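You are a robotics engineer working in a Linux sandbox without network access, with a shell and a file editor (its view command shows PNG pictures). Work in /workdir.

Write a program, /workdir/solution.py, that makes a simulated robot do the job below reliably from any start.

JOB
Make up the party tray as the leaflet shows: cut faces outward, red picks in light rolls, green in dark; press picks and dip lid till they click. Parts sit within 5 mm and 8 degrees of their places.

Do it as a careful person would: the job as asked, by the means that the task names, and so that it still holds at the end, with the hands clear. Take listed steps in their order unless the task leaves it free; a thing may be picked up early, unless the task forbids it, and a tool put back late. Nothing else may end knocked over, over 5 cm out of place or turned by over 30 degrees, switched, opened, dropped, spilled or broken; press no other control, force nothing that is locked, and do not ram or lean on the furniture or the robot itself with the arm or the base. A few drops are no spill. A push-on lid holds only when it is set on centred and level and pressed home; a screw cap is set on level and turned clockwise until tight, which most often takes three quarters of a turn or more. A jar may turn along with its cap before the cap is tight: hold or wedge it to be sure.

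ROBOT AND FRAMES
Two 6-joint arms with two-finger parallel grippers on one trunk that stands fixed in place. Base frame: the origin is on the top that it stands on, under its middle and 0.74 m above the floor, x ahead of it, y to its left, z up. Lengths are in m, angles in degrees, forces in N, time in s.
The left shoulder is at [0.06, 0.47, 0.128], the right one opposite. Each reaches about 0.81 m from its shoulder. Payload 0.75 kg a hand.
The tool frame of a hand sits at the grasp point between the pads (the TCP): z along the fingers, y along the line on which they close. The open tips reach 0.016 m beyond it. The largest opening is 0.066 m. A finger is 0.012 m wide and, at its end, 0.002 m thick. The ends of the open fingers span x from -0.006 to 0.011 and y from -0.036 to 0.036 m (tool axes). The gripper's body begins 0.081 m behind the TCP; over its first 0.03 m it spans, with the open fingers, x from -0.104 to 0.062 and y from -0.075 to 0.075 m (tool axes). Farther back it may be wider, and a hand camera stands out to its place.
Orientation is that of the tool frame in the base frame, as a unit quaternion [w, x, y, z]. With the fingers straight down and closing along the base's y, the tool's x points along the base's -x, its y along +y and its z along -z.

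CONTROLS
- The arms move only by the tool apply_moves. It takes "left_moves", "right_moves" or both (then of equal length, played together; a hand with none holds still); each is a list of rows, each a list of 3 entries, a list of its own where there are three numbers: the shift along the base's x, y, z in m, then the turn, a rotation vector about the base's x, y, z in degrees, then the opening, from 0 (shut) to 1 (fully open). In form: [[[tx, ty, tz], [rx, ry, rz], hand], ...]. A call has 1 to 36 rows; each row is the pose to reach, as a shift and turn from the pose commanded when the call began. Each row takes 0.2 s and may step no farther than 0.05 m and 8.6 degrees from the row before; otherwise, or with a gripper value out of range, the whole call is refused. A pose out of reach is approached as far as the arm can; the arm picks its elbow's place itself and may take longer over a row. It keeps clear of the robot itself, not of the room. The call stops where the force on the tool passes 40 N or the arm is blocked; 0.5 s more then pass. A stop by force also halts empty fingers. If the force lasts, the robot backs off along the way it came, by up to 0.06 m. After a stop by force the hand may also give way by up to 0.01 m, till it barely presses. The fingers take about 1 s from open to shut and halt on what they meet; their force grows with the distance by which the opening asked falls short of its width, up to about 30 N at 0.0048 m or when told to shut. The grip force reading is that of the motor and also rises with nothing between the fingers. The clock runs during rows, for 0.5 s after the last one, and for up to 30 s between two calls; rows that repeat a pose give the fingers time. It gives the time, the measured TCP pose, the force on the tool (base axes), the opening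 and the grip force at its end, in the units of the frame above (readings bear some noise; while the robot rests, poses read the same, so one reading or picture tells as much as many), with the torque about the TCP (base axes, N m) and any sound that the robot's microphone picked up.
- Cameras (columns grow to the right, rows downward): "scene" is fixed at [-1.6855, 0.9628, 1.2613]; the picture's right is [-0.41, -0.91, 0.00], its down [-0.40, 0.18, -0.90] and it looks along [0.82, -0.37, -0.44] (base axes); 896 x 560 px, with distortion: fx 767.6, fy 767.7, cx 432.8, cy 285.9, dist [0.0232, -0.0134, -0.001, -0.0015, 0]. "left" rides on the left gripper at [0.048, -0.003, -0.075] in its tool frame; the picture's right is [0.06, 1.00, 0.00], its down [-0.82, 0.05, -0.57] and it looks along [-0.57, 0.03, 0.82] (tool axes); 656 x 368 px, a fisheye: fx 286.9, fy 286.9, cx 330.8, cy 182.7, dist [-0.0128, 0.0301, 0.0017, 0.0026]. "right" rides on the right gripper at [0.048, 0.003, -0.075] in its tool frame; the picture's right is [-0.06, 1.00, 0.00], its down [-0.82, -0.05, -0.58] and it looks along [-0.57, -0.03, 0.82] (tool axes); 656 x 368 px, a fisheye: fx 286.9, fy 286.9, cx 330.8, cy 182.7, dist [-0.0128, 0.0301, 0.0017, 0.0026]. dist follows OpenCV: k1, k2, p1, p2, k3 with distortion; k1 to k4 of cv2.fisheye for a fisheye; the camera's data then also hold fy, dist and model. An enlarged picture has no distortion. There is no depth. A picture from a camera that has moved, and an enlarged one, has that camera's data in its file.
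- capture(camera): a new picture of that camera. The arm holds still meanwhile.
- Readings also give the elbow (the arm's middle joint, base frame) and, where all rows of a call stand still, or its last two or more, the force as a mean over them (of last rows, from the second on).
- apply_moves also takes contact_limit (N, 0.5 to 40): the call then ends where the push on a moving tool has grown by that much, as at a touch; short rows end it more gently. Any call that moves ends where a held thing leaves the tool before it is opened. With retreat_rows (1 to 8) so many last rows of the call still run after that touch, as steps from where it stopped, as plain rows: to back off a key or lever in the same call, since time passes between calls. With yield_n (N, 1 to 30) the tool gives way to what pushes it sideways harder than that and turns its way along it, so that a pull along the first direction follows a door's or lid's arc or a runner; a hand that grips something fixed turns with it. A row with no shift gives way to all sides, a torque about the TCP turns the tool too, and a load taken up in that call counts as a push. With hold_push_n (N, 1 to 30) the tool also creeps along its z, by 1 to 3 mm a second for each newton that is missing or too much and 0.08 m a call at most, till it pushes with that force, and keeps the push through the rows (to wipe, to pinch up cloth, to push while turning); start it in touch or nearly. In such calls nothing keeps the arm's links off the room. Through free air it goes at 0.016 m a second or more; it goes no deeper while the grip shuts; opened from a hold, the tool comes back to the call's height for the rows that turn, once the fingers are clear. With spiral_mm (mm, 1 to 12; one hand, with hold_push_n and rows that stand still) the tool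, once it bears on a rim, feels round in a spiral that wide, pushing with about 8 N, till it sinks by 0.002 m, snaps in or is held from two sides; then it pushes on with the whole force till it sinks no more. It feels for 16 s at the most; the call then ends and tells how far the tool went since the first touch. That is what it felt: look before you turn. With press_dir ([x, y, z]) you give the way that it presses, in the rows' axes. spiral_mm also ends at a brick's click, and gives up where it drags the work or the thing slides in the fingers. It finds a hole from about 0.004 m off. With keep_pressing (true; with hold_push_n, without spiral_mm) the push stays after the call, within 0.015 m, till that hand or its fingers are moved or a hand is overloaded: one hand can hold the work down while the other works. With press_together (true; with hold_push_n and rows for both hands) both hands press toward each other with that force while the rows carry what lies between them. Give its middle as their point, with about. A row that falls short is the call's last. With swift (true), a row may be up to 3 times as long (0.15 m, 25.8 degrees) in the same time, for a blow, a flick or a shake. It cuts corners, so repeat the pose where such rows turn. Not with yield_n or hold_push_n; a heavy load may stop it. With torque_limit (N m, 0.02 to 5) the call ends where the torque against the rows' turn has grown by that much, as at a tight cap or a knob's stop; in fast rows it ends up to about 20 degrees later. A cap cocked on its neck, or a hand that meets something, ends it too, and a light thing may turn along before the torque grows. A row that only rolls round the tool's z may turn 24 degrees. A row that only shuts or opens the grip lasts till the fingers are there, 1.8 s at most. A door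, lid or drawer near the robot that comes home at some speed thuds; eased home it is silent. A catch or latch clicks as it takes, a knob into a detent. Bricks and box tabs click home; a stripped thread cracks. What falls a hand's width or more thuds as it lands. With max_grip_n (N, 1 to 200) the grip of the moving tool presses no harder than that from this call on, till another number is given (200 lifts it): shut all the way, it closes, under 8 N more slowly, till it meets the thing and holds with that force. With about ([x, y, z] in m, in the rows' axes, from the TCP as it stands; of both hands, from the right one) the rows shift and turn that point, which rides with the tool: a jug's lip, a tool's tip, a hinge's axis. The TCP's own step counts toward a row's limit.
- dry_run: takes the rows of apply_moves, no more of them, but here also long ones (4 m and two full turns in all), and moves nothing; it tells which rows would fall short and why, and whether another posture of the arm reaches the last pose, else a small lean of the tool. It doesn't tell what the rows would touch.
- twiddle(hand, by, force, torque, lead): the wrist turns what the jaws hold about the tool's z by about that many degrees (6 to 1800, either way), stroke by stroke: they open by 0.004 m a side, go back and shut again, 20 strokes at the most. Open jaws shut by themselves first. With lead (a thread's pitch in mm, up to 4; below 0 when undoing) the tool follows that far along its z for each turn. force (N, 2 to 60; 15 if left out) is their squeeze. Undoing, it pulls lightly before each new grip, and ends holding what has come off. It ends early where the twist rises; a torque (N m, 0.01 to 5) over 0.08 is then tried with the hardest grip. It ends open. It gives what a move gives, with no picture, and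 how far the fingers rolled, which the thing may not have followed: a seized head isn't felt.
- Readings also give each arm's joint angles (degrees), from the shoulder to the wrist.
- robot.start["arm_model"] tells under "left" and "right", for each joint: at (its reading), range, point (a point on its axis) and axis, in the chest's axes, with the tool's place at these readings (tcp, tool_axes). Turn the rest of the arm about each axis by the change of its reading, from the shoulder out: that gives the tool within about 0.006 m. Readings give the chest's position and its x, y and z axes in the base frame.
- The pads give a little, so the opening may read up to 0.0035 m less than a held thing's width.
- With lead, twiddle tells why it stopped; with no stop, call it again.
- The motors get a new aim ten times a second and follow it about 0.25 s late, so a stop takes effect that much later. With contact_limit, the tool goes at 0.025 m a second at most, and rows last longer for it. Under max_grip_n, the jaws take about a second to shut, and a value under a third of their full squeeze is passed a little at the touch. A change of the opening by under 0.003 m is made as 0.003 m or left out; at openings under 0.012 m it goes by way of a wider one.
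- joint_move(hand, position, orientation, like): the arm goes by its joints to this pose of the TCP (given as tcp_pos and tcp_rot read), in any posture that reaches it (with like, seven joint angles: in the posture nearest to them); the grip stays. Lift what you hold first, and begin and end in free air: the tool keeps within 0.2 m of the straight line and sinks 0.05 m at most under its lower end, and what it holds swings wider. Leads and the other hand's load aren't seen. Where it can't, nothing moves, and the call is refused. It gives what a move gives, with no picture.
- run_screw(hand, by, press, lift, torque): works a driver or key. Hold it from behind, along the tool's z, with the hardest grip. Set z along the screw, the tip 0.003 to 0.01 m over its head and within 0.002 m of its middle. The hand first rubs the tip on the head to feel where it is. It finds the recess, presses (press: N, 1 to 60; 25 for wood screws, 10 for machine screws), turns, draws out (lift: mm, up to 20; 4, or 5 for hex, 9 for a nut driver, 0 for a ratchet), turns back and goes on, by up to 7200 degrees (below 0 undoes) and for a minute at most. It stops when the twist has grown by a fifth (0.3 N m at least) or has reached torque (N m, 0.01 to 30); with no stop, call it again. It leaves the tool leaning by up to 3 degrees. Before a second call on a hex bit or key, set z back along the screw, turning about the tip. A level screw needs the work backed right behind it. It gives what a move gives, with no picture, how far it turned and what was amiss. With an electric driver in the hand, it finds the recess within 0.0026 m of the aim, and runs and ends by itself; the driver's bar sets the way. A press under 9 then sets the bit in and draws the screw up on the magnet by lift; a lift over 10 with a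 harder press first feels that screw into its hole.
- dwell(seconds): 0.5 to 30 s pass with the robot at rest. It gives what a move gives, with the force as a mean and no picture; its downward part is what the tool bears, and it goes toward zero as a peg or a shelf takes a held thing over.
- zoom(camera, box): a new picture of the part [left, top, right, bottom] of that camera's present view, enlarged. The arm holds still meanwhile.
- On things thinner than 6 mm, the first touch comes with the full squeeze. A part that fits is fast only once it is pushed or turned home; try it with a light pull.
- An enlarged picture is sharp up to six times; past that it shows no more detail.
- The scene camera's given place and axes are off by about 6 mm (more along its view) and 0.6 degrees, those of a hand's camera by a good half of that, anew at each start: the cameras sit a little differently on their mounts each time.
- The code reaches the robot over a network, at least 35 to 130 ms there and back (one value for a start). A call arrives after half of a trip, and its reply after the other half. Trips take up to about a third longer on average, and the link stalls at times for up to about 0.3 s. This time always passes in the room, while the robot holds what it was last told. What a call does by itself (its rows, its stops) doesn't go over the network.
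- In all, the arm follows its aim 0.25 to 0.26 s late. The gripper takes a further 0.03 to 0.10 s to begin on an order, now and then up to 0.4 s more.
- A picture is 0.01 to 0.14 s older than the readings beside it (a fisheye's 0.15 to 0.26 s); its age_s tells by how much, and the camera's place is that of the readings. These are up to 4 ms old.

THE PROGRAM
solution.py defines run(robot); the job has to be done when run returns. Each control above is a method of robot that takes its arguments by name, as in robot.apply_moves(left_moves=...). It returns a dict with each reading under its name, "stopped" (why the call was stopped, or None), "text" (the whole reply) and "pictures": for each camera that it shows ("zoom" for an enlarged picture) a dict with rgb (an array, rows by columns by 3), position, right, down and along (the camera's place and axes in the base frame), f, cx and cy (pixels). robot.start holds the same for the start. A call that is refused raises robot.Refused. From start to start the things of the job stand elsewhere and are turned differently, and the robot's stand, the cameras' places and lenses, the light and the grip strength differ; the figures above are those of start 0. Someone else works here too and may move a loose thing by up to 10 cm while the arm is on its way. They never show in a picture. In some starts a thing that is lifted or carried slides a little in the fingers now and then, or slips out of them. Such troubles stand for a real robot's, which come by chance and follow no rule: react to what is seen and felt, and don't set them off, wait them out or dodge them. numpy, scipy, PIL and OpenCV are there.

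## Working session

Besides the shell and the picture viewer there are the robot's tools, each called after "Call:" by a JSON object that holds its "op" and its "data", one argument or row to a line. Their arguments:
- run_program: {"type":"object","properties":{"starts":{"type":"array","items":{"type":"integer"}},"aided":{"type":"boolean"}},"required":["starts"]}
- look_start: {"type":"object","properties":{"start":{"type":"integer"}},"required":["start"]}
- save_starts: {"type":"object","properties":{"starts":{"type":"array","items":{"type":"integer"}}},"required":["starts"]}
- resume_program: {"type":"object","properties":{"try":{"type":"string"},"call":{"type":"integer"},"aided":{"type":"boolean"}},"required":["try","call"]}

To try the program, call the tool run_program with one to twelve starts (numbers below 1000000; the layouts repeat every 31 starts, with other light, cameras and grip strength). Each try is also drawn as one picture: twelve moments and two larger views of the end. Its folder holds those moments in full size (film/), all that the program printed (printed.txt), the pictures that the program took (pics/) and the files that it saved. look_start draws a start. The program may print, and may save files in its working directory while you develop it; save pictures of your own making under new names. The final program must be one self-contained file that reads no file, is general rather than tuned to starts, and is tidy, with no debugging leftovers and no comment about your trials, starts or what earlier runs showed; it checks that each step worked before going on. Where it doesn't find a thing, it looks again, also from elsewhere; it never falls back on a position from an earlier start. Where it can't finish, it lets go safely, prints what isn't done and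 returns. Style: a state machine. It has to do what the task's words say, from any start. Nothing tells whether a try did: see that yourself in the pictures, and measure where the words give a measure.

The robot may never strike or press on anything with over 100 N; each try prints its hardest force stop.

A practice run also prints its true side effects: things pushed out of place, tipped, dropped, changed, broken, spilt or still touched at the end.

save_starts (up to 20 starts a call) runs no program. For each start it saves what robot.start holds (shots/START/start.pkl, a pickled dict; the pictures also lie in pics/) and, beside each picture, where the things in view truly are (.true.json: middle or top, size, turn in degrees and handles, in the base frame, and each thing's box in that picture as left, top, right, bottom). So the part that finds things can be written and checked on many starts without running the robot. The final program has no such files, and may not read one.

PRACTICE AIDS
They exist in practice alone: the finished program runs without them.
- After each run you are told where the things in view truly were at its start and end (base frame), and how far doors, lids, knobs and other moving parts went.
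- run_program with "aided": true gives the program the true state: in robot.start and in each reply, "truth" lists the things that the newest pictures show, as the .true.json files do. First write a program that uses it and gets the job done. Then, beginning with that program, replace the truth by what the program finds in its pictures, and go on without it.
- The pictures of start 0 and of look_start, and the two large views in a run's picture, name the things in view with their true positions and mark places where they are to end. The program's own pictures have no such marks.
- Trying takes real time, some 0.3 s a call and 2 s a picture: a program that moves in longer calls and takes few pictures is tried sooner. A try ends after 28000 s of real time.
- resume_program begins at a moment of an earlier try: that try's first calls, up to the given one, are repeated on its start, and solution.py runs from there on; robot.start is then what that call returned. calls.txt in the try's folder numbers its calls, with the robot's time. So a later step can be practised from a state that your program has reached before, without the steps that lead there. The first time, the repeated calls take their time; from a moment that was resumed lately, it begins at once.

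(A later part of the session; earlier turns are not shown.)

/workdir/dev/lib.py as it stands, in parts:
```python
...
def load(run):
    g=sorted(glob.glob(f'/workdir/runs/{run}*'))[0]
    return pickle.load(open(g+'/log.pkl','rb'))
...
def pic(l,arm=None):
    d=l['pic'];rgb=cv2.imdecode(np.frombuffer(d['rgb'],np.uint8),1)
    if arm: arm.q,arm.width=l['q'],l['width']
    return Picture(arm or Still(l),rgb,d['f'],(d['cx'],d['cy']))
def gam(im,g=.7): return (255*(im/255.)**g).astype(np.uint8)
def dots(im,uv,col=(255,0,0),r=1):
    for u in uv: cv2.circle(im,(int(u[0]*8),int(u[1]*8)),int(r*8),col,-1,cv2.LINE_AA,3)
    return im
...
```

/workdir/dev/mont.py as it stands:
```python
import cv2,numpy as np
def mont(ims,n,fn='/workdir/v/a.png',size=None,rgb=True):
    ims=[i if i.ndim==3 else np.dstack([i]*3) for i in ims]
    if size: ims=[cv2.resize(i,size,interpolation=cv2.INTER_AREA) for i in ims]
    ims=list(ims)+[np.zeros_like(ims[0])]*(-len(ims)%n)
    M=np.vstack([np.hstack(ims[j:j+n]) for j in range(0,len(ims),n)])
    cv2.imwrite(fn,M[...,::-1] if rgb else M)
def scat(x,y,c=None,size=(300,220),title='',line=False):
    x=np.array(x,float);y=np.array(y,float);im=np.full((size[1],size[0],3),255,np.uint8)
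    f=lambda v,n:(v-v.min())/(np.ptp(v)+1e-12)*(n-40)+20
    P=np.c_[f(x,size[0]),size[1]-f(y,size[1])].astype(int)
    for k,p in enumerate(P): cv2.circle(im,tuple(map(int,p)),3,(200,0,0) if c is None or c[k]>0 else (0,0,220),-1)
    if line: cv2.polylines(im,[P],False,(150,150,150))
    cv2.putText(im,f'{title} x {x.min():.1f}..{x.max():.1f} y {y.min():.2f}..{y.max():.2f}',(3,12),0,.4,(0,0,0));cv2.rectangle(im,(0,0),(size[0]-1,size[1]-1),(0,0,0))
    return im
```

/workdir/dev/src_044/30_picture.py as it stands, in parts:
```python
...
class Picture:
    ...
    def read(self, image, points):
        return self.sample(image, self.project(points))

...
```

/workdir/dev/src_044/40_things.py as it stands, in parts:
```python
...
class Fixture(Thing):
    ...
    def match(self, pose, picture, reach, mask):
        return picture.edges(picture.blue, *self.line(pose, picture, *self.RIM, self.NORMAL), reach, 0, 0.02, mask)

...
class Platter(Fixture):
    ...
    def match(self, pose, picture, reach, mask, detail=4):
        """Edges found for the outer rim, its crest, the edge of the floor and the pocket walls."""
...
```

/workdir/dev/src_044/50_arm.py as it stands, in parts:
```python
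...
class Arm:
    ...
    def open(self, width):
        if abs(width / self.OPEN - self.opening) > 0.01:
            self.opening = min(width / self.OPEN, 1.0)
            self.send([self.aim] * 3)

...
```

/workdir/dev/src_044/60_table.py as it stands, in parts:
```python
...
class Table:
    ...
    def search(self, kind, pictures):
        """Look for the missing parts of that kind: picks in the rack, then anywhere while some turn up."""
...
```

```bash
cd /workdir && cat src/80_job.py
```

```text
# ----------------------------------------------------------------- the job

class State(Enum):
    CALIBRATE = auto()
    SURVEY = auto()
    CHOOSE = auto()
    APPROACH = auto()
    GRASP = auto()
    CARRY = auto()
    LINE_UP = auto()
    SET_DOWN = auto()
    PRESS = auto()
    CHECK = auto()
    INSPECT = auto()
    RECOVER = auto()
    LAY_DOWN = auto()
    DONE = auto()
    GIVE_UP = auto()


class TrayMaker:
    """The state machine: each state is a method that gives the next state or raises Trouble."""

    # Poses of the left hand as x, y, z, yaw and lean; the right hand takes their mirror images.
    PARK = (0.26, 0.52, 0.26, 0, 0)
    SIDE_VIEWS = ((0.41, 0.49, 0.33, 40, 5), (0.41, 0.48, 0.33, 0, 20), (0.26, 0.50, 0.33, -100, 0))
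    PLATTER_VIEWS = ((0.38, 0.05, 0.18, -100, 20), (0.40, 0.17, 0.29, -60, 0), (0.30, 0.20, 0.31, -20, 0),
                     (0.24, 0.08, 0.30, 40, 0), (0.26, 0.06, 0.18, -30, 40))
    ELSEWHERE = ((0, 0, 0, 0, 0), (-0.03, 0.05, -0.02, 12, 4), (0.02, 0.07, 0.01, -12, -4))
    TRIES_PER_PLACE = 6

    def __init__(self, robot):
        self.arms = Arm(robot, "left"), Arm(robot, "right")
        self.table = Table()
        self.planner = Planner(self.table, self.arms)
        self.arm = self.move = self.goal = None
        self.part = self.place = None
        self.pictures, self.tours = [], 0
        self.inspected = set()
        self.setbacks, self.reason = Counter(), ""

    def run(self):
        state = State.CALIBRATE
        while state not in (State.DONE, State.GIVE_UP):
            try:
                state = getattr(self, state.name.lower())()
            except Trouble as trouble:
                state = self.setback(str(trouble), State.RECOVER)
        self.withdraw()
        if state is State.GIVE_UP:
            left = Counter(place.name for place in self.pending)
            print(f"Not done: {', '.join(f'{count} x {name}' for name, count in left.items()) or 'the last check'} ({self.reason}).")

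    def setback(self, reason, state):
        """Go on to that state, unless too much has gone wrong without progress."""
        self.reason = reason
        self.setbacks[len(self.pending)] += 1
        return state if self.setbacks[len(self.pending)] < self.TRIES_PER_PLACE else State.GIVE_UP

    @property
    def pending(self):
        return [place for place in self.table.places if not place.done]

    # Getting about

    def make_way(self, arm):
        """It is that arm's turn: the other one gets out of the way."""
        if self.arm not in (None, arm):
            self.park(self.arm)
        self.arm = arm

    def go(self, arm, pose):
        self.make_way(arm)
        for q in self.planner.route(arm, pose):
            arm.swing(q)

    def park(self, arm):
        self.go(arm, arm.station(*self.PARK))

    def tour(self, arms, views):
        """Wide pictures from those views, shifted a little from one tour to the next."""
        shift, pictures = self.ELSEWHERE[self.tours % len(self.ELSEWHERE)], []
        self.tours += 1
        for arm in sorted(arms, key=lambda arm: arm is not self.arm):
            for view in views[::-1] if arm is self.arm and self.tours > 1 else views:
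                pose = arm.station(*np.add(view, shift))
                self.go(arm, pose if arm.spare(pose) > 0 else arm.station(*view))
                pictures.append(arm.photograph(Arm.WIDE))
        return pictures

    def look_at_place(self):
        """A close picture; if the hand is at a place, the platter and what the place lies on are fitted in it."""
        picture = self.arm.photograph()
        if self.place:
            self.table.sight_platter(picture)
            if isinstance(self.place.base, Roll):
                self.table.sight_seated(self.place.under, picture)
        return picture

    def tool_goal(self, height=0.0):
        """The tool pose that puts the held part that high over its goal."""
        return shifted((self.place.pose if self.place else self.move.rest) @ self.goal, UP * height) @ inv(self.part.local)

    # The states

    def calibrate(self):
        for arm in self.arms:
            arm.open(Arm.OPEN)
            self.park(arm)
        self.arm = None
        pictures = self.tour(self.arms, self.SIDE_VIEWS + self.PLATTER_VIEWS)
        self.table.platter.pose = calibrate(self.table.platter, pictures)
        self.pictures = pictures
        return State.SURVEY

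    def survey(self):
        table = self.table
        pictures, self.pictures = self.pictures or self.tour(self.arms, self.SIDE_VIEWS + self.PLATTER_VIEWS), []
        table.find_platter(pictures)
        table.find_fixtures(pictures)
        table.search(Roll, pictures)
        table.confirm(table.parts, pictures)
        for kind in (Roll, Cup, Pick, Lid):
            table.search(kind, pictures)
        table.rack_picks()
        table.assign()
        missing = [part.name for part in table.parts if part.local is None]
        if missing and self.setbacks[len(self.pending)] < 2:
            return self.setback(f"the {missing[0]} is not found", State.SURVEY)
        return State.CHOOSE

    def choose(self):
        pending = self.pending
        if self.table.load:
            return State.CARRY
        if len(pending) in (6, 0) and len(pending) not in self.inspected:
            return State.INSPECT
        if not pending:
            return State.DONE
        places = [place for place in pending if place.name == pending[0].name]
        self.place = next((place for place in places if place.part and place.presses < 2), None)
        if self.place:
            self.part = self.place.part
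            return State.PRESS
        self.move = self.planner.best_move(places)
        self.part, self.place = self.move.part, self.move.place
        if self.move.cost > Planner.DETOUR:
            return self.setback(f"the {self.part.name} has fallen over and cannot be stood up", State.APPROACH)
        return State.APPROACH

    def approach(self):
        arm, part, hold = self.move.arm, self.part, self.move.hold
        self.make_way(arm)
        if not arm.allows(part.pose @ hold):
            self.planner.barred.append(part.pose @ hold)
            return State.CHOOSE
        self.go(arm, backed(part.pose @ hold, Planner.BACK))
        arm.open(self.move.grip.opening * MM)
        pictures = []
        for back, leeway in ((Planner.BACK, 8 * MM), (Planner.BACK / 2, 5 * MM)):
            expected = part.pose @ hold
            if pictures:
                arm.line(backed(expected, back))
                arm.trim(backed(expected, back), Arm.TIP, 1.2 * MM, 3 * MM, 2)
            pictures.append(arm.photograph())
            self.table.sight(part, pictures[-1:], 0.6 * leeway, 0.003, 0.07, 0.1)
            change = between(expected, part.pose @ hold)
            if norm(change[:3]) > leeway or norm(change[3:]) > 10 * DEG:
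                return self.setback(f"the {part.name} keeps moving", State.CHOOSE)
        self.table.sight(part, pictures, 0.002, 0.002, 0.04, 0.05)
        return State.GRASP

    def grasp(self):
        arm, part, grip = self.arm, self.part, self.move.grip
        tool = part.pose @ self.move.hold
        with self.planner.trying(tool):
            arm.line(tool, 0.03)
            if arm.force[2] > Arm.TOUCH:
                arm.retreat(Planner.BACK)
                raise Trouble(f"the fingers meet something on their way round the {part.name}")
            arm.trim(tool, Arm.TIP, 1.2 * MM, 2 * MM, 3)
            for force in part.FORCES:
                arm.close(force)
            if abs(arm.width - grip.width * MM) > 0.004:
                raise Trouble(f"the fingers did not close on the {part.name} as they should")
        part.attach(arm)
        part.local = shifted(part.local, [0, -apply(part.local, UP * grip.height * MM)[1], 0])
        for place in self.table.places:
            if place is self.place or place.part is part:
                place.clear()
        arm.line(shifted(arm.pose, UP * part.RISE), 0.03)
        return State.CARRY

    def carry(self):
        arm, part = self.move.arm, self.part
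        if self.place and self.place.base is None:
            raise Trouble(f"what the {part.name} goes on is missing")
        if self.choose_goal():
            heights = max(0.075 - (self.tool_goal() @ part.local)[2, 3], part.RISE + 0.01), part.RISE
            self.go(arm, next(self.planner.raised(arm, self.tool_goal(), heights)))
            self.table.sight(part, [self.look_at_place()], 0.004, 0.004, 0.1, 0.04)
            if self.choose_goal():
                return State.LINE_UP
        self.put_aside()
        return self.setback(f"the {part.name} has slid in the fingers", State.CARRY)

    def choose_goal(self):
        """Choose how to turn the held part at its place or rest; False if no way suits how it is held."""
        pose = self.place.pose if self.place else self.move.rest
        goal = self.planner.goal(self.move, [pose])
        self.goal = None if goal is None else inv(pose) @ goal
        return goal is not None

    def put_aside(self):
        """Choose a spot where the held part can be put down: as it would lie there, or else as it is held."""
        part, relief = self.part, self.table.relief(self.part)
        for ways in (part.RESTS[not part.STANDS:], [(part.pose[:3, :3], 8)]):
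            rests = self.planner.rests(part, relief, ways)
            rest = self.planner.goal(self.move, rests) if rests else None
            if rest is not None:
                self.place, self.move, self.goal = None, self.move._replace(place=None, rest=rest), np.eye(4)
                return
        raise Trouble(f"there is no room to put the {part.name} down")

    def line_up(self):
        arm, part = self.arm, self.part
        self.go(arm, self.tool_goal(part.RISE))
        height, hub = part.SINK + 0.007, part.local[:3, 3]
        arm.line(self.tool_goal(height), 0.04)
        for leeway in part.LEEWAY * np.array([1, 1.2, 1.5, 2]):
            arm.trim(self.tool_goal(height), hub, 0.8 * leeway, 3 * MM, 2)
            self.table.sight(part, [self.look_at_place()], 0.002, 0.002, 0.04, 0.03)
            error = between(part.pose, self.tool_goal() @ part.local)
            if norm(error[:2]) < leeway and norm(error[3:]) < 2 * DEG * leeway / MM:
                return State.SET_DOWN
        return self.setback(f"the {part.name} cannot be lined up", State.CARRY)

    def set_down(self):
        arm, part = self.arm, self.part
        arm.clicked = False
        if not (self.place and isinstance(part, Pick)):
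            arm.land(self.tool_goal())
        elif not self.stick_in():
            arm.line(self.tool_goal(part.RISE))
            return self.setback(f"the {part.name} does not slide into its hole", State.CARRY)
        if self.place:
            self.place.clicked = arm.clicked
        self.let_go()
        return State.CHECK

    def stick_in(self):
        """Feed the pick into its hole and press it home; False if it meets something on the way."""
        arm, entered = self.arm, self.tool_goal(self.part.SINK - 0.008)
        if arm.land(entered) > 4.5 * MM:
            return False
        arm.trim(entered, Arm.TIP, MM, 5 * MM, 2)
        if arm.land(self.tool_goal()) > 0.01:
            return False
        if not arm.clicked:
            arm.press(Arm.TIP)
        return True

    def let_go(self):
        self.part.attach(self.place.base if self.place else None)
        self.arm.open(self.part.release(self.move.grip))

    def press(self):
        part, place = self.part, self.place
        arm, tool = self.planner.press(part)
        hold = inv(part.pose) @ tool
        self.go(arm, backed(tool, Planner.BACK))
        self.table.sight(part, [self.look_at_place()], 0.002, 0.002, 0.03, 0.03)
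        arm.close(15)
        arm.line(shifted(part.pose @ hold, UP * 0.008))
        arm.trim(shifted(part.pose @ hold, UP * 0.008), Arm.TIP, 0.8 * MM, 3 * MM)
        arm.clicked = False
        place.presses += 1
        arm.land(part.pose @ hold)
        arm.press(Arm.TIP)
        place.clicked = arm.clicked
        if place.clicked:
            part.pose = shifted(part.pose, UP * (place.pose[2, 3] - part.pose[2, 3]))
        arm.line(shifted(arm.pose, UP * 0.012))
        return State.CHECK if place.clicked else self.setback(f"the {part.name} does not click", State.CHECK)

    def check(self):
        """Look at the part that has been let go; as one view shows a tilt poorly, a doubt takes a second."""
        arm, part, place = self.arm, self.part, self.place
        arm.retreat(0.04)
        if arm.opening == 0:
            arm.open(0.04)
        pictures = []
        while not pictures or place and place.part is not part:
            if len(pictures) == 2:
                return self.setback(f"the {part.name} does not sit in its place", State.CHOOSE)
            if pictures:
                self.go(arm, self.planner.side_view(arm, part))
            pictures.append(self.look_at_place())
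            self.table.sight(part, pictures, 0.003, 0.002, 0.06, 0.06)
            self.table.assign()
        if place:
            place.checked = True
            if not part.PROUD:
                self.table.sight_seated(place, pictures[-1])
        return State.CHOOSE

    def inspect(self):
        """Look the tray over from several sides: before the picks go in, and at the end."""
        stage, table = len(self.pending), self.table
        pictures = self.tour([self.arm], self.PLATTER_VIEWS)
        table.find_platter(pictures)
        table.confirm([place.part for place in table.places if place.part and not place.clicked], pictures)
        table.assign()
        if len(self.pending) > stage:
            raise Trouble(f"a {self.pending[0].name} is not in its place")
        self.inspected.add(stage)
        return State.CHOOSE

    def recover(self):
        """Free the hand, and find out anew where everything is; a pick stays in it for a second try."""
        load = self.table.load
        arm = load.base if load else self.arm
        if load and not arm.dropped:
            arm.wait()
        if load and (arm.dropped or arm.width < (self.move.grip.width - 6) * MM):
            self.table.forget(load)
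        elif load and (load.STANDS or self.setbacks[len(self.pending)] > 1):
            return State.LAY_DOWN
        if not self.table.load and arm.opening == 0:
            arm.open(min(arm.width + 0.014, Arm.OPEN))
        return State.SURVEY if self.table.platter.local is not None else State.CALIBRATE

    def lay_down(self):
        """Put what is held on a free spot, by feel alone."""
        self.put_aside()
        self.go(self.move.arm, self.tool_goal(self.part.RISE))
        self.arm.land(self.tool_goal())
        self.let_go()
        self.arm.retreat(0.04)
        return State.SURVEY

    def withdraw(self):
        """Put down whatever is still held and take the hand away."""
        with suppress(Trouble):
            if self.table.load:
                self.lay_down()
        with suppress(Trouble):
            self.park(self.arm)


def run(robot):
    TrayMaker(robot).run()
```

```bash
cd /workdir && ls runs/044_start79 | head -30; cat dev/show.py; grep -n -i "not seen\|setback\|TROUBLE" runs/044_start79/out.txt | head; cat dev/devhooks.py
```

```text
calls.txt
ckpt_101.pkl
ckpt_125.pkl
ckpt_147.pkl
ckpt_171.pkl
ckpt_201.pkl
ckpt_226.pkl
ckpt_251.pkl
ckpt_262.pkl
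ckpt_292.pkl
ckpt_325.pkl
ckpt_357.pkl
ckpt_36.pkl
ckpt_388.pkl
ckpt_417.pkl
ckpt_449.pkl
ckpt_481.pkl
ckpt_491.pkl
ckpt_524.pkl
ckpt_534.pkl
ckpt_58.pkl
ckpt_85.pkl
film
film.png
log.pkl
out.txt
pics
printed.txt
sent.pkl
solution.py
import sys
exec(open('/workdir/dev/lib.py').read())
LOG,_=load(sys.argv[1]);pat=sys.argv[2] if len(sys.argv)>2 else ''
sel=[l for l in LOG if l['tag']!='survey' and pat in l['tag'] or pat=='survey'==l['tag']]
if len(sys.argv)>3: sel=eval('sel['+sys.argv[3]+']')
n=int(sys.argv[4]) if len(sys.argv)>4 else 4
ims=[]
for l in sel:
    im=gam(pic(l).rgb).copy()
    for k,col in(('marks',(255,0,255)),('marks2',(0,255,255))):
        if k in l: dots(im,l[k],col,1.2)
    cv2.putText(im,f"{l.get('call','')} {l['tag']}",(5,30),0,1,(255,255,0),2);ims.append(im)
s=min(656,1600//n);mont(ims,n,size=(s,s))
242:!!!!! SETBACK #292 the red pick is not seen where it should be
405:!!!!! SETBACK #491 a dark roll is not in its place

import pickle,os,traceback
LOG=[]
_f=None
def P(*a):
    global _f
    _f=_f or open('out.txt','w')
    print(*[np.round(x,4).tolist() if isinstance(x,(np.ndarray,float)) else x for x in a],file=_f,flush=True)
def keep(tag,pic,**kw):
    a=pic.arm
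    LOG.append(dict(tag=tag,side=a.side,call=Spy.n,pic=dict(rgb=cv2.imencode('.png' if tag=='survey' else '.jpg',pic.rgb,[cv2.IMWRITE_JPEG_QUALITY,97])[1].tobytes(),f=pic.f,cx=pic.centre[0],cy=pic.centre[1]),camera=pic.camera,q=pic.q,width=pic.width,mount=a.mount,offset=a.offset,balance=a.balance,truth=Spy.truth,**kw))
    return LOG[-1]
def save(robot=None):
    pickle.dump((LOG,{k:v for k,v in robot.start.items()} if robot else None),open('log.pkl','wb'));pickle.dump(SENT,open('sent.pkl','wb'))
def mmdeg(e): return np.r_[e[:3]/MM,e[3:]/DEG].round(1)
class Spy:
    n=0;texts=None;clock=0;truth=None
    def __init__(s,r): s.r=r;s.start=r.start;s.Refused=r.Refused;Spy.texts=open('texts.txt','w')
    def __getattr__(s,k):
        f=getattr(s.r,k)
        def g(**kw):
            Spy.n+=1
            r=f(**kw);Spy.clock=r.get('clock',Spy.clock);Spy.truth=r.get('truth',Spy.truth)
            print('##',Spy.n,k,{a:(b if 'moves' not in a else (len(b),np.round(b[-1][0],4).tolist(),round(b[-1][2],2))) for a,b in kw.items()},file=Spy.texts)
            if k=='dry_run' and 'short' in r['text']: P('      >> dry',r['text'][:110])
            if k=='apply_moves':
                side='left' if 'left_moves' in kw else 'right'
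                print('\n'.join(l for l in r['text'].split('\n') if not l.startswith(('chest','head','left' if side=='right' else 'right')) and 'elbow' not in l and 'angles' not in l and '_rot' not in l and 'allow' not in l),file=Spy.texts,flush=True)
                for l in r['text'].split('\n'):
                    if 'allow a turn' not in l and not l.startswith(('chest','head','left_','right_','clock','stops so far')) and l.strip(): P('      >>',Spy.n,l[:200])
            return r
        return g
class _Pk(pickle.Pickler):
    def persistent_id(s,o):
        if isinstance(o,Spy): return 'robot'
        if isinstance(o,type) and globals().get(o.__name__) is o and o.__module__ in(Spy.__module__,Move.__module__): return 'class:'+o.__name__
def ckpt(state):
    with open(f'ckpt_{Spy.n}.pkl','wb') as f: _Pk(f).dump((Spy.n,state))
def restore(robot,path):
    class U(pickle.Unpickler):
        def persistent_load(s,p): return robot if p=='robot' else globals()[p[6:]]
    Spy.n,state=U(open(path,'rb')).load()
    return state
def wrap_(cls,name):
    def deco(g):
        f=getattr(cls,name);setattr(cls,name,lambda s,*a,**k:g(f,s,*a,**k))
    return deco
CUR=[''];CPU={}
def _state(name):
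    @wrap_(TrayMaker,name)
    def _(f,s):
        CUR[0]=name
        if name in('choose','survey','recover') and not s.pictures: ckpt(s)
        if name!='choose': P(f'{name.upper()} #{Spy.n} t{Spy.clock:.0f}')
        t0=time.process_time()
        try: r=f(s)
        finally: CPU[name]=round(CPU.get(name,0)+time.process_time()-t0,1)
        if name=='choose' and r is State.APPROACH:
            m=s.move;P(f'===== #{Spy.n}',m.part.name,m.arm.side,'at',m.part.centre.round(3),'tilt',round(tilt_of(m.part.pose)/DEG),'grip',m.part.GRIPS.index(m.grip),'lean',round(180-(np.arctan2(m.hold[2,0],m.hold[2,2])/DEG)%360),'cost',round(float(m.cost),1),'place',s.table.places.index(m.place) if m.place else m.rest[:3,3].round(3))
        if name in('survey','inspect'):
            P('   platter',mmdeg(between(np.eye(4),s.table.platter.pose)),'missing',[p.name for p in s.table.parts if p.local is None])
            for k,p in enumerate(s.table.places):
                if p.part: P('   place',k,p.name,_off(p,p.part),p.clicked)
        if name=='check' and s.place and s.place.base: P('   seated',_off(s.place,s.part),s.place.part is s.part,s.place.clicked)
        if name=='grasp': P('   width',s.arm.width)
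        return r
def _off(place,part):
    seen=inv(place.pose)@part.pose
    return np.r_[(apply(seen,part.HUB)-part.HUB)/MM,tilt_of(seen)/DEG,((heading(seen[:3,0])/DEG+90)%180-90)*isinstance(part,Roll)].round(1)
for _n in 'calibrate survey choose approach grasp carry line_up set_down press check inspect recover lay_down'.split(): _state(_n)
@wrap_(TrayMaker,'setback')
def _(f,s,reason,state):
    P('!!!!! SETBACK',f'#{Spy.n}',reason);return f(s,reason,state)
@wrap_(Arm,'photograph')
def _(f,s,box=Arm.NEAR):
    p=f(s,box);p.entry=keep('survey' if box is Arm.WIDE else CUR[0],p,marks=[],marks2=[],things=[]);return p
FITS=[]
@wrap_(Thing,'fit')
def _(f,s,guess,masks,*a,**k):
    r=f(s,guess,masks,*a,**k);r.masks=masks;FITS.append(r);del FITS[:-80];return r
def _note(thing,before,p,args,held=False):
    same=[x for x in FITS if thing.local is not None and np.allclose(x.pose,thing.pose,atol=1e-7)];fit=same[-1] if same else max(FITS,key=lambda x:x.share)
    hub=frame(position=thing.HUB)
    P('   fit',thing.name,f'{fit.share:.2f}/{fit.count}',mmdeg(between(before@hub,fit.pose@hub)),'' if same else 'FAILED')
    rows=thing.match(fit.pose,p,2*p.f/380,fit.masks[p]);px=p.project(rows[:,:3]);ok=(rows[:,7]>0)&(np.abs(((px-rows[:,3:5])*rows[:,5:7]).sum(1))<1.8)
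    p.entry['marks2']+=px[ok].tolist();p.entry['marks']+=px[~ok].tolist()
    p.entry['things'].append(dict(name=thing.name,before=before,after=fit.pose,args=args,held=held,mask=cv2.imencode('.png',fit.masks[p])[1].tobytes()))
@wrap_(Table,'sight')
def _(f,s,part,pics,*a):
    before=part.pose;held=part.held;FITS.clear()
    try: f(s,part,pics,*a)
    finally: _note(part,before,pics[-1],a,held)
@wrap_(Table,'sight_platter')
def _(f,s,p):
    before=s.platter.pose;FITS.clear()
    try: f(s,p)
    finally: _note(s.platter,before,p,())
@wrap_(Table,'confirm')
def _(f,s,parts,pics):
    b={p:p.pose for p in parts if p.local is not None};f(s,parts,pics)
    for p in b:
        if p.local is None: P('   lost',p.name,apply(b[p],p.HUB).round(3))
@wrap_(Arm,'trim')
def _(f,s,*a):
    n=Spy.n;e=f(s,*a);P('   trim',Spy.n-n,mmdeg(e));return e
@wrap_(Arm,'land')
def _(f,s,g):
    n=Spy.n;r=f(s,g);P('   land',Spy.n-n,mmdeg(between(g,s.pose)),s.force,s.clicked);return r
@wrap_(Arm,'press')
def _(f,s,g):
    n=Spy.n;b=s.pose;f(s,g);P('   press',Spy.n-n,mmdeg(between(b,s.pose)),s.clicked)
SENT=[]
@wrap_(Arm,'send')
def _(f,s,aims,**k):
    q0=s.q;start=s.aim
    try: f(s,aims,**k)
    finally: SENT.append(dict(n=Spy.n,side=s.side,aims=np.array(aims),start=start,q0=q0,q=s.q,force=s.force,k=k,state=CUR[0],width=s.width))
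RESUME=None
def run(robot):
    robot=Spy(robot);t0=time.time()
    try:
        if RESUME:
            def gap(path):
                j=restore(robot,path);return sum(np.abs(a.links.angles(robot.start[a.side+'_joint angles'])-a.q).sum() for a in j.arms)
            job=restore(robot,min(('/workdir/'+p for p in RESUME.split(',')),key=gap));job.calibrate=lambda:State.CHOOSE
            job.planner.__dict__.setdefault('barred',[])
            for a in job.arms: a.read(robot.start);a.__dict__.setdefault('dropped',False)
            job.setbacks.clear()
            del job.calibrate;_c=TrayMaker.calibrate;TrayMaker.calibrate=lambda s:State[os.environ.get('ST',FIRST)]
        else: job=TrayMaker(robot)
        job.run()
    except Exception: P(traceback.format_exc());raise
    finally: P('END',Spy.n,Spy.clock,round(time.time()-t0),__import__('resource').getrusage(0).ru_maxrss//1024,'MB',CPU);save(robot)
FIRST='CHOOSE'
FAULTS=[]   # (name fragment, nth carry of such a part, share of the way)
_cnt=Counter();_drop=[None]
@wrap_(TrayMaker,'carry')
def _(f,s):
    for key in {k for k,_,_ in FAULTS if k in s.part.name}:
        _cnt[key]+=1
        for k,n,frac in FAULTS:
            if k==key and n==_cnt[key]: _drop[0]=frac
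    return f(s)
@wrap_(TrayMaker,'go')
def _(f,s,arm,pose):
    if _drop[0] is None or CUR[0]!='carry': return f(s,arm,pose)
    frac,_drop[0]=_drop[0],None;qs=s.planner.route(arm,pose)
    if frac>0:
        big=int(np.argmax([norm(b-a) for a,b in zip([arm.q]+qs,qs)]))
        for q in qs[:big]: arm.swing(q)
        arm.swing(arm.q+(qs[big]-arm.q)*frac)
    P('XXXXX DROP',s.part.name,s.part.pose[:3,3].round(3))
    arm.open(min(arm.width+.012,.066));arm.opening=0.0
    raise Stopped('dropped on purpose')
```

```bash
cd /workdir && sed -n 215,275p runs/044_start79/out.txt; python3 - <<'E'
exec(open('/workdir/dev/lib.py').read())
LOG,_=load('044_start79')
print([(l['call'],l['tag']) for l in LOG if 270<l['call']<300])
E
```

```text
   fit red pick 0.94/47 [0.0, -0.6, 1.2, 0.0, 0.1, 0.0] 
   fit red pick 0.97/95 [-0.2, 0.1, 0.2, 0.1, 0.1, -0.0] 
GRASP #269 t558
   trim 0 [-0.5, 0.2, -0.6, 0.0, -0.1, 0.0]
   width 0.0118
CARRY #272 t564
   fit platter 0.93/97 [0.9, -0.2, -0.5, -0.0, 0.1, -0.3] 
   fit light roll 0.86/83 [0.2, 0.4, 0.5, 0.1, 0.0, 0.4] 
   fit red pick 0.88/36 [0.1, 0.6, -0.6, 2.4, 1.2, 0.0] 
LINE_UP #276 t573
   trim 0 [0.2, -0.4, -0.1, -0.1, 0.0, 0.2]
   fit platter 0.86/76 [0.2, 0.2, 0.1, 0.0, -0.0, -0.2] 
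   fit light roll 0.95/69 [-0.1, 0.3, 0.5, -0.0, -0.3, -0.3] 
   fit red pick 0.86/36 [-0.1, 0.1, 0.4, -0.2, -0.4, -0.0] 
SET_DOWN #280 t582
   land 1 [-0.1, -1.0, -1.4, -0.2, -0.0, -0.2] [0.7, 1.1, 3.1] False
   trim 1 [-0.6, -0.2, 1.6, -0.1, 0.2, -0.0]
   land 1 [0.1, 0.2, -1.5, 0.1, -0.0, -0.3] [-0.6, 0.2, 2.2] False
      >> 286 heard: snap
   press 4 [-2.4, -1.9, -15.6, -1.6, 1.0, 0.2] True
CHECK #288 t596
   fit platter 0.94/72 [0.4, 0.0, 0.1, 0.0, 0.0, 0.1] 
   fit light roll 0.96/70 [-0.3, -0.8, 0.8, 0.0, -0.3, 0.0] 
   fit red pick 0.65/31 [-5.5, 0.7, -3.1, 0.0, -0.0, 0.0] 
   fit platter 0.93/100 [-0.5, -0.1, -0.2, -0.1, -0.0, 0.1] 
   fit light roll 0.86/78 [0.1, -0.2, 0.6, 0.1, 0.0, 0.1] 
   fit red pick 0.43/41 [0.4, 0.7, 0.6, 0.0, -0.0, 0.0] FAILED
!!!!! SETBACK #292 the red pick is not seen where it should be
RECOVER #292 t603
SURVEY #292 t603
   platter [392.2, -6.5, -0.4, -0.1, -0.4, 0.4] missing []
   place 0 dip cup [-0.9, 0.6, -0.1, 0.0, -0.0] False
   place 1 dip lid [0.1, 0.7, 0.8, 0.4, 0.0] True
   place 2 light roll [-2.5, -0.2, 0.6, 0.1, 0.3] False
   place 3 light roll [1.2, 0.4, 0.6, 0.0, -0.1] False
   place 4 light roll [-0.7, 1.2, 1.1, 0.2, 0.1] False
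   place 5 dark roll [-1.0, 0.3, 0.7, 0.2, -0.3] False
   place 6 dark roll [0.1, 1.5, 0.8, 0.3, -0.1] False
   place 7 dark roll [0.9, -0.6, 0.6, 0.1, 0.2] False
   place 8 red pick [-1.7, -0.1, 0.2, 0.4, 0.0] True
===== #325 red pick right at [0.481, -0.341, 0.073] tilt 0 grip 0 lean 0 cost 0.0 place 9
APPROACH #325 t679
   fit red pick 0.96/45 [0.3, -0.4, 1.0, 0.0, 0.1, 0.0] 
   trim 2 [0.1, 0.9, -0.1, -0.1, -0.1, -0.1]
   fit red pick 0.88/46 [0.2, -0.2, 1.0, 0.1, 0.1, -0.0] 
   fit red pick 0.96/95 [-0.2, -0.1, 0.2, 0.1, 0.1, -0.0] 
GRASP #334 t708
   trim 1 [0.2, -0.5, -0.8, 0.0, -0.1, 0.1]
   width 0.0118
CARRY #338 t717
   fit platter 0.93/84 [0.6, 1.1, 1.5, 0.1, 0.3, 0.1] 
   fit light roll 0.83/75 [-0.2, -0.7, 0.4, -0.0, 0.0, 0.6] 
   fit red pick 0.89/39 [0.2, -0.5, -1.1, 0.1, -1.5, -0.0] 
LINE_UP #342 t725
   trim 0 [-0.6, -0.1, -0.6, -0.3, -0.0, 0.1]
   fit platter 0.90/82 [0.7, 0.2, 0.2, 0.0, 0.0, -0.3] 
   fit light roll 0.89/66 [-0.2, 0.2, 0.4, -0.0, -0.1, -0.1] 
   fit red pick 0.88/38 [-0.1, 0.1, -0.9, -0.8, -0.0, -0.0] 
SET_DOWN #346 t733
   land 2 [1.6, 1.4, 0.2, 0.1, -0.5, 0.1] [9.5, 9.1, 1.7] False
   trim 2 [-0.6, 0.3, 0.2, -0.1, 0.3, -0.0]
[(276, 'carry'), (280, 'line_up'), (290, 'check'), (292, 'check'), (294, 'survey'), (296, 'survey'), (298, 'survey')]
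```

```bash
cd /workdir && python3 - <<'E'
exec(open('/workdir/dev/lib.py').read())
LOG,_=load('044_start79')
sel=[l for l in LOG if 270<l['call']<293]
ims=[]
for l in sel:
    im=gam(pic(l).rgb).copy()
    for k,col in(('marks',(255,0,255)),('marks2',(0,255,255))):
        if k in l: dots(im,l[k],col,1.2)
    cv2.putText(im,f"{l.get('call','')} {l['tag']}",(5,30),0,1,(255,255,0),2);ims.append(im)
mont(ims,2,size=(656,656))
E
grep -h "   press" runs/04[234]*/out.txt | awk '{print $5}' | tr -d , | sort -n | tr '\n' ' '; awk '/^## 28[1-8] /,/^## 289/' runs/044_start79/texts.txt | grep -v "torque\|clock" | head -70
```

```text
-15.6 -5.4 -5.0 -4.8 -4.4 -4.3 -4.2 -4.0 -3.9 -3.9 -3.6 -3.3 -3.3 -3.1 -2.8 -2.7 -2.7 -2.7 -2.5 -2.4 -2.4 -2.4 -2.4 -2.3 -2.3 -2.2 -2.1 -2.1 -2.1 -1.9 -1.8 -1.8 -1.8 -1.7 -1.7 -1.7 -1.7 -1.7 -1.6 -1.6 -1.6 -1.6 -1.6 -1.5 -1.5 -1.5 -1.5 -1.5 -1.5 -1.5 -1.4 -1.4 -1.4 -1.4 -1.4 -1.4 -1.4 -1.4 -1.3 -1.3 -1.3 -1.3 -1.3 -1.3 -1.3 -1.3 -1.3 -1.2 -1.2 -1.2 -1.2 -1.2 -1.2 -1.2 -1.2 -1.2 -1.2 -1.2 -1.2 -1.2 -1.1 -1.1 -1.1 -1.1 -1.0 -1.0 -1.0 -1.0 -0.9 -0.9 -0.9 -0.9 -0.9 -0.8 -0.7 -0.6 0.3 0.5 2.6 3.1 ## 281 apply_moves {'right_moves': (6, [0.0002, 0.0011, -0.0317], 0.0)}
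right_tcp_pos: [0.3046, -0.0109, 0.1205]
right_force: [0.7, 1.1, 3.1]
right_gripper_width: 0.0118
right_finger_force: 19.8
## 282 apply_moves {'right_moves': (5, [-0.0, 0.0028, 0.011], 0.0)}
right_tcp_pos: [0.3052, -0.0097, 0.1203]
right_force: [0.2, -1.8, -1.0]
right_gripper_width: 0.0118
right_finger_force: 19.9
## 283 apply_moves {'right_moves': (7, [-0.0013, -0.0019, -0.0321], 0.0)}
right_tcp_pos: [0.3045, -0.0098, 0.0988]
right_force: [-0.6, 0.2, 2.2]
right_gripper_width: 0.0118
right_finger_force: 20.3
## 284 apply_moves {'right_moves': (5, [-0.001, -0.0013, -0.0071], 0.0)}
right_tcp_pos: [0.3049, -0.0098, 0.0984]
right_force: [-2.6, -5.8, 8.0]
right_mean force: [-0.78, -2.45, 8.83]
right_gripper_width: 0.0118
right_finger_force: 20.3
## 285 apply_moves {'right_moves': (5, [-0.0009, -0.0011, -0.0057], 0.0)}
right_tcp_pos: [0.304, -0.0106, 0.0945]
right_force: [-3.1, -4.8, 8.7]
right_mean force: [-1.44, -3.23, 10.31]
right_gripper_width: 0.0118
right_finger_force: 20.5
## 286 apply_moves {'right_moves': (5, [-0.0009, -0.0012, -0.0057], 0.0)}
right_tcp_pos: [0.3035, -0.0113, 0.0833]
right_force: [1.9, 4.6, 8.2]
right_mean force: [1.1, 1.71, 6.96]
right_gripper_width: 0.009
right_finger_force: 23.1
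heard: snap
## 287 apply_moves {'right_moves': (4, [0.0028, 0.0036, 0.0185], 0.0)}
right_tcp_pos: [0.3022, -0.0118, 0.0834]
right_force: [-1.0, -2.4, -2.8]
right_gripper_width: 0.009
right_finger_force: 22.7
## 288 apply_moves {'right_moves': (3, [0.0, 0.0, 0.0], 0.39)}
right_tcp_pos: [0.3022, -0.0118, 0.0835]
right_force: [-0.6, 0.3, -1.2]
right_mean force: [-0.24, -0.93, -2.42]
right_gripper_width: 0.0259
right_finger_force: 0.0
## 289 apply_moves {'right_moves': (6, [-0.0037, -0.0006, 0.0427], 0.39)}
```

View /workdir/v/a.png

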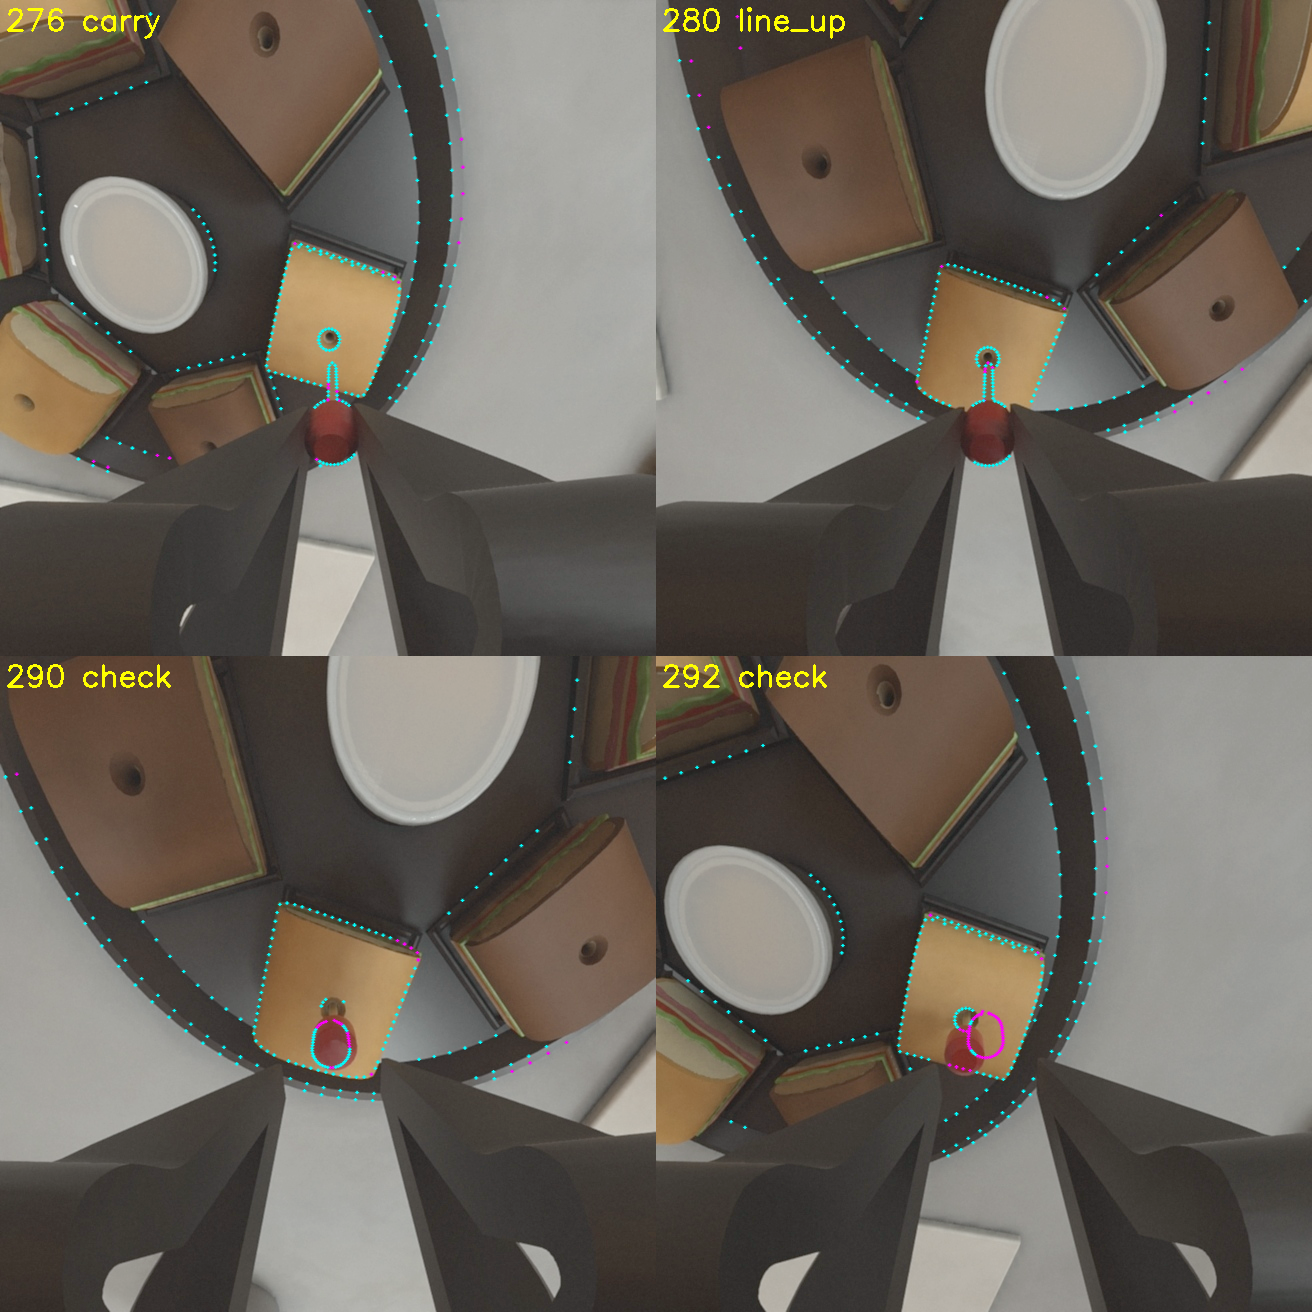

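```bash
cd /workdir && cat dev/ed.py; cat dev/i2.py; cat dev/i3.py; cat dev/sum.sh; cat dev/slides.py; cat dev/k6.sh; ls -la runs/04[234]*/log.pkl; df -h /workdir | tail -1
```

```text
def sub(fn,a,b,n=1):
    fn='/workdir/'+fn;s=open(fn).read();assert s.count(a)>=1,(fn,a);open(fn,'w').write(s.replace(a,b) if n==0 else s.replace(a,b,n))
def between_(fn,a,b,new):
    fn='/workdir/'+fn;s=open(fn).read();i=s.index(a);j=s.index(b,i) if b else len(s);open(fn,'w').write(s[:i]+new+s[j:])
exec(open('/workdir/dev/c1.py').read())
for run in sys.argv[1:]:
    LOG,_=load(run);L=open(f'/workdir/runs/{run}/out.txt').read()
    for n in map(int,re.findall(r'INSPECT #(\d+)',L)):
        job=ck(run,n);T=job.table;pics=pics_of(job,[l for l in LOG if l['tag']=='survey'],n,n+20)[:5]
        T.find_platter(pics);row=[]
        for k,pl in enumerate(T.places[2:8]):
            part=pl.part;before=part.pose
            fit=T.polish(part,pics,part.variants(part.pose,T.relief(part)));seen=inv(pl.pose)@fit.pose;off=(apply(seen,part.HUB)-part.HUB)/MM
            part.pose=before;masks=T.masks(T.best_views(pics,part.centre),part)
            f2=part.fit(before,masks,(4,3,2.5,2),part.spread(before,.003,.002,.02,.05),.8);s2=inv(pl.pose)@f2.pose;o2=(apply(s2,part.HUB)-part.HUB)/MM
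            print(run,n,k,fit.name,f'{fit.share:.2f}/{fit.count} xy {norm(off[:2]):.1f} z {off[2]:.1f} tilt {tilt_of(seen)/DEG:.1f} | {f2.share:.2f} xy {norm(o2[:2]):.1f} z {o2[2]:.1f} tilt {tilt_of(s2)/DEG:.1f}')
# roll fit before each pick: old (pose after inspect) vs new (bedded pose, flattened)
exec(open('/workdir/dev/c1.py').read())
for run in sys.argv[1:]:
    LOG,_=load(run);L=open(f'/workdir/runs/{run}/out.txt').read()
    n0=int(re.findall(r'INSPECT #(\d+)',L)[0]);bed=[p.part.local for p in ck(run,n0).table.places[2:8]]
    for n,k in re.findall(r'===== #(\d+) \w+ pick .* place (\d+)',L):
        n,k=int(n),int(k);l=next(l for l in LOG if l['call']>n and l['tag']=='carry');res=[]
        for new in (0,1):
            job=ck(run,n);T=job.table;pl=T.places[k];p=pics_of(job,[l],0,9999)[0];roll=pl.base
            th={t['name']:t for t in l['things']};T.platter.pose=th['platter']['after']
            m=cv2.imdecode(np.frombuffer(th[roll.name]['mask'],np.uint8),0);T.masks=lambda pics,part=None:{pics[0]:m}
            if new: roll.local=bed[k-8];T.sight_seated(pl.under,p)
            else: T.sight(roll,[p],0.002,0.0005,0.01,0.03)
            f=roll.fit(roll.pose,{p:m},(2,),[1e-5]*6,.9);res.append((f.share,tilt_of(roll.pose)/DEG,apply(roll.pose,UP*.056),pl.pose[:3,3]))
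        print(run,k,'old %.2f tilt %.1f new %.2f tilt %.1f'%(res[0][:2]+res[1][:2]),'mouth',((res[1][2]-res[0][2])/MM).round(1),'tip',((res[1][3]-res[0][3])/MM).round(1))
#!/bin/bash
# summary of setbacks in a run batch: dev/sum.sh 023
for d in /workdir/runs/$1_*; do echo "--- $(basename $d) snaps $(grep -c 'heard: snap' $d/out.txt) $(grep END $d/out.txt | cut -d'{' -f1) $(cat $d/printed.txt)"; grep -E "SETBACK|lost|>>|Error|missing \['|cost [3-9]\.|cost [0-9][0-9]" $d/out.txt | grep -v 'heard: snap$' | cut -c1-170; done
import glob,re,ast,sys
for f in sorted(glob.glob('/workdir/runs/0[2-9][0-9]_*/out.txt')):
    run=f.split('/')[-2]
    if run[:3] in ('020','025','026','027','028','029','034','035','036'): continue
    L=open(f).read().split('\n');st='';name='';tot={};k=0;out=[]
    for l in L:
        m=re.match(r'===== #(\d+) (\w+ \w+)',l)
        if m: name=m.group(2);k+=1
        m=re.match(r'([A-Z_]+) #',l)
        if m: st=m.group(1)
        m=re.match(r'   fit (\w+ \w+) ([\d.]+)/\d+ (\[.*\])',l)
        if m and st in('CARRY','LINE_UP') and m.group(1)==name:
            v=ast.literal_eval(m.group(3));t=tot.setdefault((k,name),[0]*6)
            for i in range(6): t[i]+=v[i]
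    for (k,n),t in tot.items():
        if t[2]<-3 or (t[0]**2+t[1]**2)**.5>4 or (t[3]**2+t[4]**2)**.5>9: out.append(f"{k}:{n.split()[1]} z{t[2]:.0f} xy{(t[0]**2+t[1]**2)**.5:.0f} r{(t[3]**2+t[4]**2)**.5:.0f}")
    print(run,len(tot),'|',' ; '.join(out))
cd /workdir; export OMP_NUM_THREADS=1 OPENBLAS_NUM_THREADS=1
ls dev/cache/tour_* | sed 's/.*tour_//;s/.pkl//' | sort -n | xargs -n 3 -P 2 python3 dev/k6.py | sort -n
-rw-r--r-- 1 agent agent 33690061 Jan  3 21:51 runs/042_start62/log.pkl
-rw-r--r-- 1 agent agent 32882770 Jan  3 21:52 runs/042_start63/log.pkl
-rw-r--r-- 1 agent agent 26497174 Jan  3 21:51 runs/042_start64/log.pkl
-rw-r--r-- 1 agent agent 26729975 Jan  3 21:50 runs/042_start65/log.pkl
-rw-r--r-- 1 agent agent 30206786 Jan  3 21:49 runs/042_start66/log.pkl
-rw-r--r-- 1 agent agent 26087319 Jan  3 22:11 runs/043_start67/log.pkl
-rw-r--r-- 1 agent agent 35058126 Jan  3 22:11 runs/043_start68/log.pkl
-rw-r--r-- 1 agent agent 36060344 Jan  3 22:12 runs/043_start70/log.pkl
-rw-r--r-- 1 agent agent 24289524 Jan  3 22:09 runs/043_start73/log.pkl
-rw-r--r-- 1 agent agent 30142065 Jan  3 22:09 runs/043_start74/log.pkl
-rw-r--r-- 1 agent agent 27963839 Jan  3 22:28 runs/044_start75/log.pkl
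-rw-r--r-- 1 agent agent 35483507 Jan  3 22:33 runs/044_start76/log.pkl
-rw-r--r-- 1 agent agent 46308470 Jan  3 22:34 runs/044_start77/log.pkl
-rw-r--r-- 1 agent agent 35831828 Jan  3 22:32 runs/044_start78/log.pkl
-rw-r--r-- 1 agent agent 44431381 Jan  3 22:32 runs/044_start79/log.pkl
/dev/vda        252G  4.7G   77G   6% /
```

```bash
cd /workdir && python3 - <<'E'
import glob,re
# how far below the start of a press the read tool goes, and the number of steps, per kind
for f in sorted(glob.glob('runs/04[234]*/out.txt')):
    L=open(f).read().split('\n');st='';out=[]
    for l in L:
        if re.match(r'[A-Z_]+ #',l): st=l.split()[0]
        if l.startswith('   press'): out.append(st[:2]+l.split()[1]+('' if 'True' in l else '!'))
    print(f.split('/')[1],out)
E
python3 - <<'E'
import pickle,glob,numpy as np
exec(open('/workdir/dev/lib.py').read())
import re
for f in sorted(glob.glob('/workdir/runs/04[234]*/texts.txt')):
    d=f.rsplit('/',1)[0];o=open(d+'/out.txt').read()
    T=open(f).read().split('## ')[1:];T={int(t.split()[0]):t for t in T}
    for m in re.finditer(r'PRESS #(\d+).*?CHECK #(\d+)',o,re.S):
        zs=[]
        for n in range(int(m[1])+1,int(m[2])+1):
            p=re.search(r'tcp_pos: \[(.*)\]',T[n]);F=re.search(r'_force: \[(.*)\]',T[n])
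            if p: zs.append((round(float(p[1].split(',')[2])*1000),round(float(F[1].split(',')[2]))))
        print(d[-7:],zs[-10:])
E
```

```text
042_start62 ['PR6', 'SE2', 'SE2', 'SE3', 'SE2', 'SE2', 'SE3']
042_start63 ['PR6', 'SE3', 'SE2', 'SE2', 'SE2']
042_start64 ['PR4', 'SE3', 'SE2', 'SE5', 'SE3', 'SE2', 'SE2']
042_start65 ['PR4', 'SE2', 'SE2', 'SE2', 'SE3', 'SE2', 'SE2']
042_start66 ['PR4', 'SE2', 'SE2', 'SE3', 'SE2']
043_start67 ['PR4', 'SE3', 'SE2', 'SE3', 'SE2', 'SE2', 'SE3']
043_start68 ['PR3', 'SE4', 'SE3', 'SE3', 'SE2', 'SE4']
043_start70 ['PR4', 'SE2', 'SE2', 'SE2', 'SE2', 'SE2', 'SE4']
043_start73 ['PR5', 'SE2', 'SE2', 'SE2', 'SE3', 'SE2', 'SE4']
043_start74 ['PR3', 'SE2', 'SE3', 'SE3', 'SE4', 'SE3', 'SE2']
044_start75 ['PR4', 'SE2', 'SE2', 'SE2', 'SE2', 'SE3', 'SE2']
044_start76 ['PR4', 'SE3', 'SE2', 'SE2', 'SE2', 'SE2', 'SE2']
044_start77 ['PR4', 'SE3', 'SE2', 'SE2', 'SE2', 'SE4', 'SE2']
044_start78 ['PR5', 'SE3', 'SE2', 'SE5', 'SE3', 'SE2', 'SE4']
044_start79 ['PR4', 'SE4', 'SE3', 'SE4', 'SE2', 'SE4', 'SE2']
start62 [(74, 2), (73, -1), (65, 4), (65, 5), (65, 8), (65, 13), (64, 14), (63, 16), (64, -2), (74, -3)]
start63 [(117, -2), (74, 3), (67, 0), (67, 2), (67, 2), (67, 5), (67, 13), (66, 15), (68, -3), (81, -2)]
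start64 [(122, -4), (114, -2), (114, 0), (76, 3), (65, 5), (65, 11), (65, 15), (64, 20), (64, 4), (75, -3)]
start65 [(74, 1), (72, 0), (75, 0), (74, -2), (67, 3), (66, 13), (65, 13), (64, 17), (65, 7), (76, -2)]
start66 [(114, -2), (112, 1), (70, 2), (70, 1), (62, 11), (62, 10), (62, 17), (61, 18), (61, 6), (73, -3)]
start67 [(111, 1), (109, 0), (65, 0), (68, -3), (61, 5), (61, 11), (60, 12), (60, 20), (60, 5), (71, -1)]
start68 [(113, 1), (70, 0), (71, -2), (72, 1), (69, 0), (62, 4), (62, 12), (60, 17), (60, 6), (71, -4)]
start70 [(112, -2), (112, -1), (72, 3), (70, 0), (62, 2), (62, 11), (62, 14), (61, 21), (61, 6), (73, -1)]
start73 [(73, -1), (70, -2), (74, -3), (65, 2), (64, 8), (64, 14), (64, 17), (63, 19), (63, 2), (74, -3)]
start74 [(120, -3), (115, -1), (111, 0), (111, -2), (70, 2), (62, 6), (62, 10), (60, 15), (60, 4), (71, -3)]
start75 [(115, -2), (118, -3), (75, 2), (66, 3), (66, 9), (65, 14), (65, 16), (65, 8), (75, -4)]
start76 [(113, 0), (112, 0), (71, 3), (71, 0), (62, 6), (62, 12), (62, 18), (61, 18), (61, 8), (70, -4)]
start77 [(116, 1), (116, 0), (73, 2), (72, 0), (64, 4), (64, 12), (64, 15), (63, 16), (63, 8), (76, -3)]
start78 [(71, 1), (71, 0), (69, -2), (62, 2), (62, 7), (62, 12), (62, 17), (61, 22), (61, 9), (75, -3)]
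start79 [(104, 0), (70, 2), (68, 0), (67, -1), (60, 9), (59, 9), (59, 14), (58, 16), (58, 2), (72, -3)]
```

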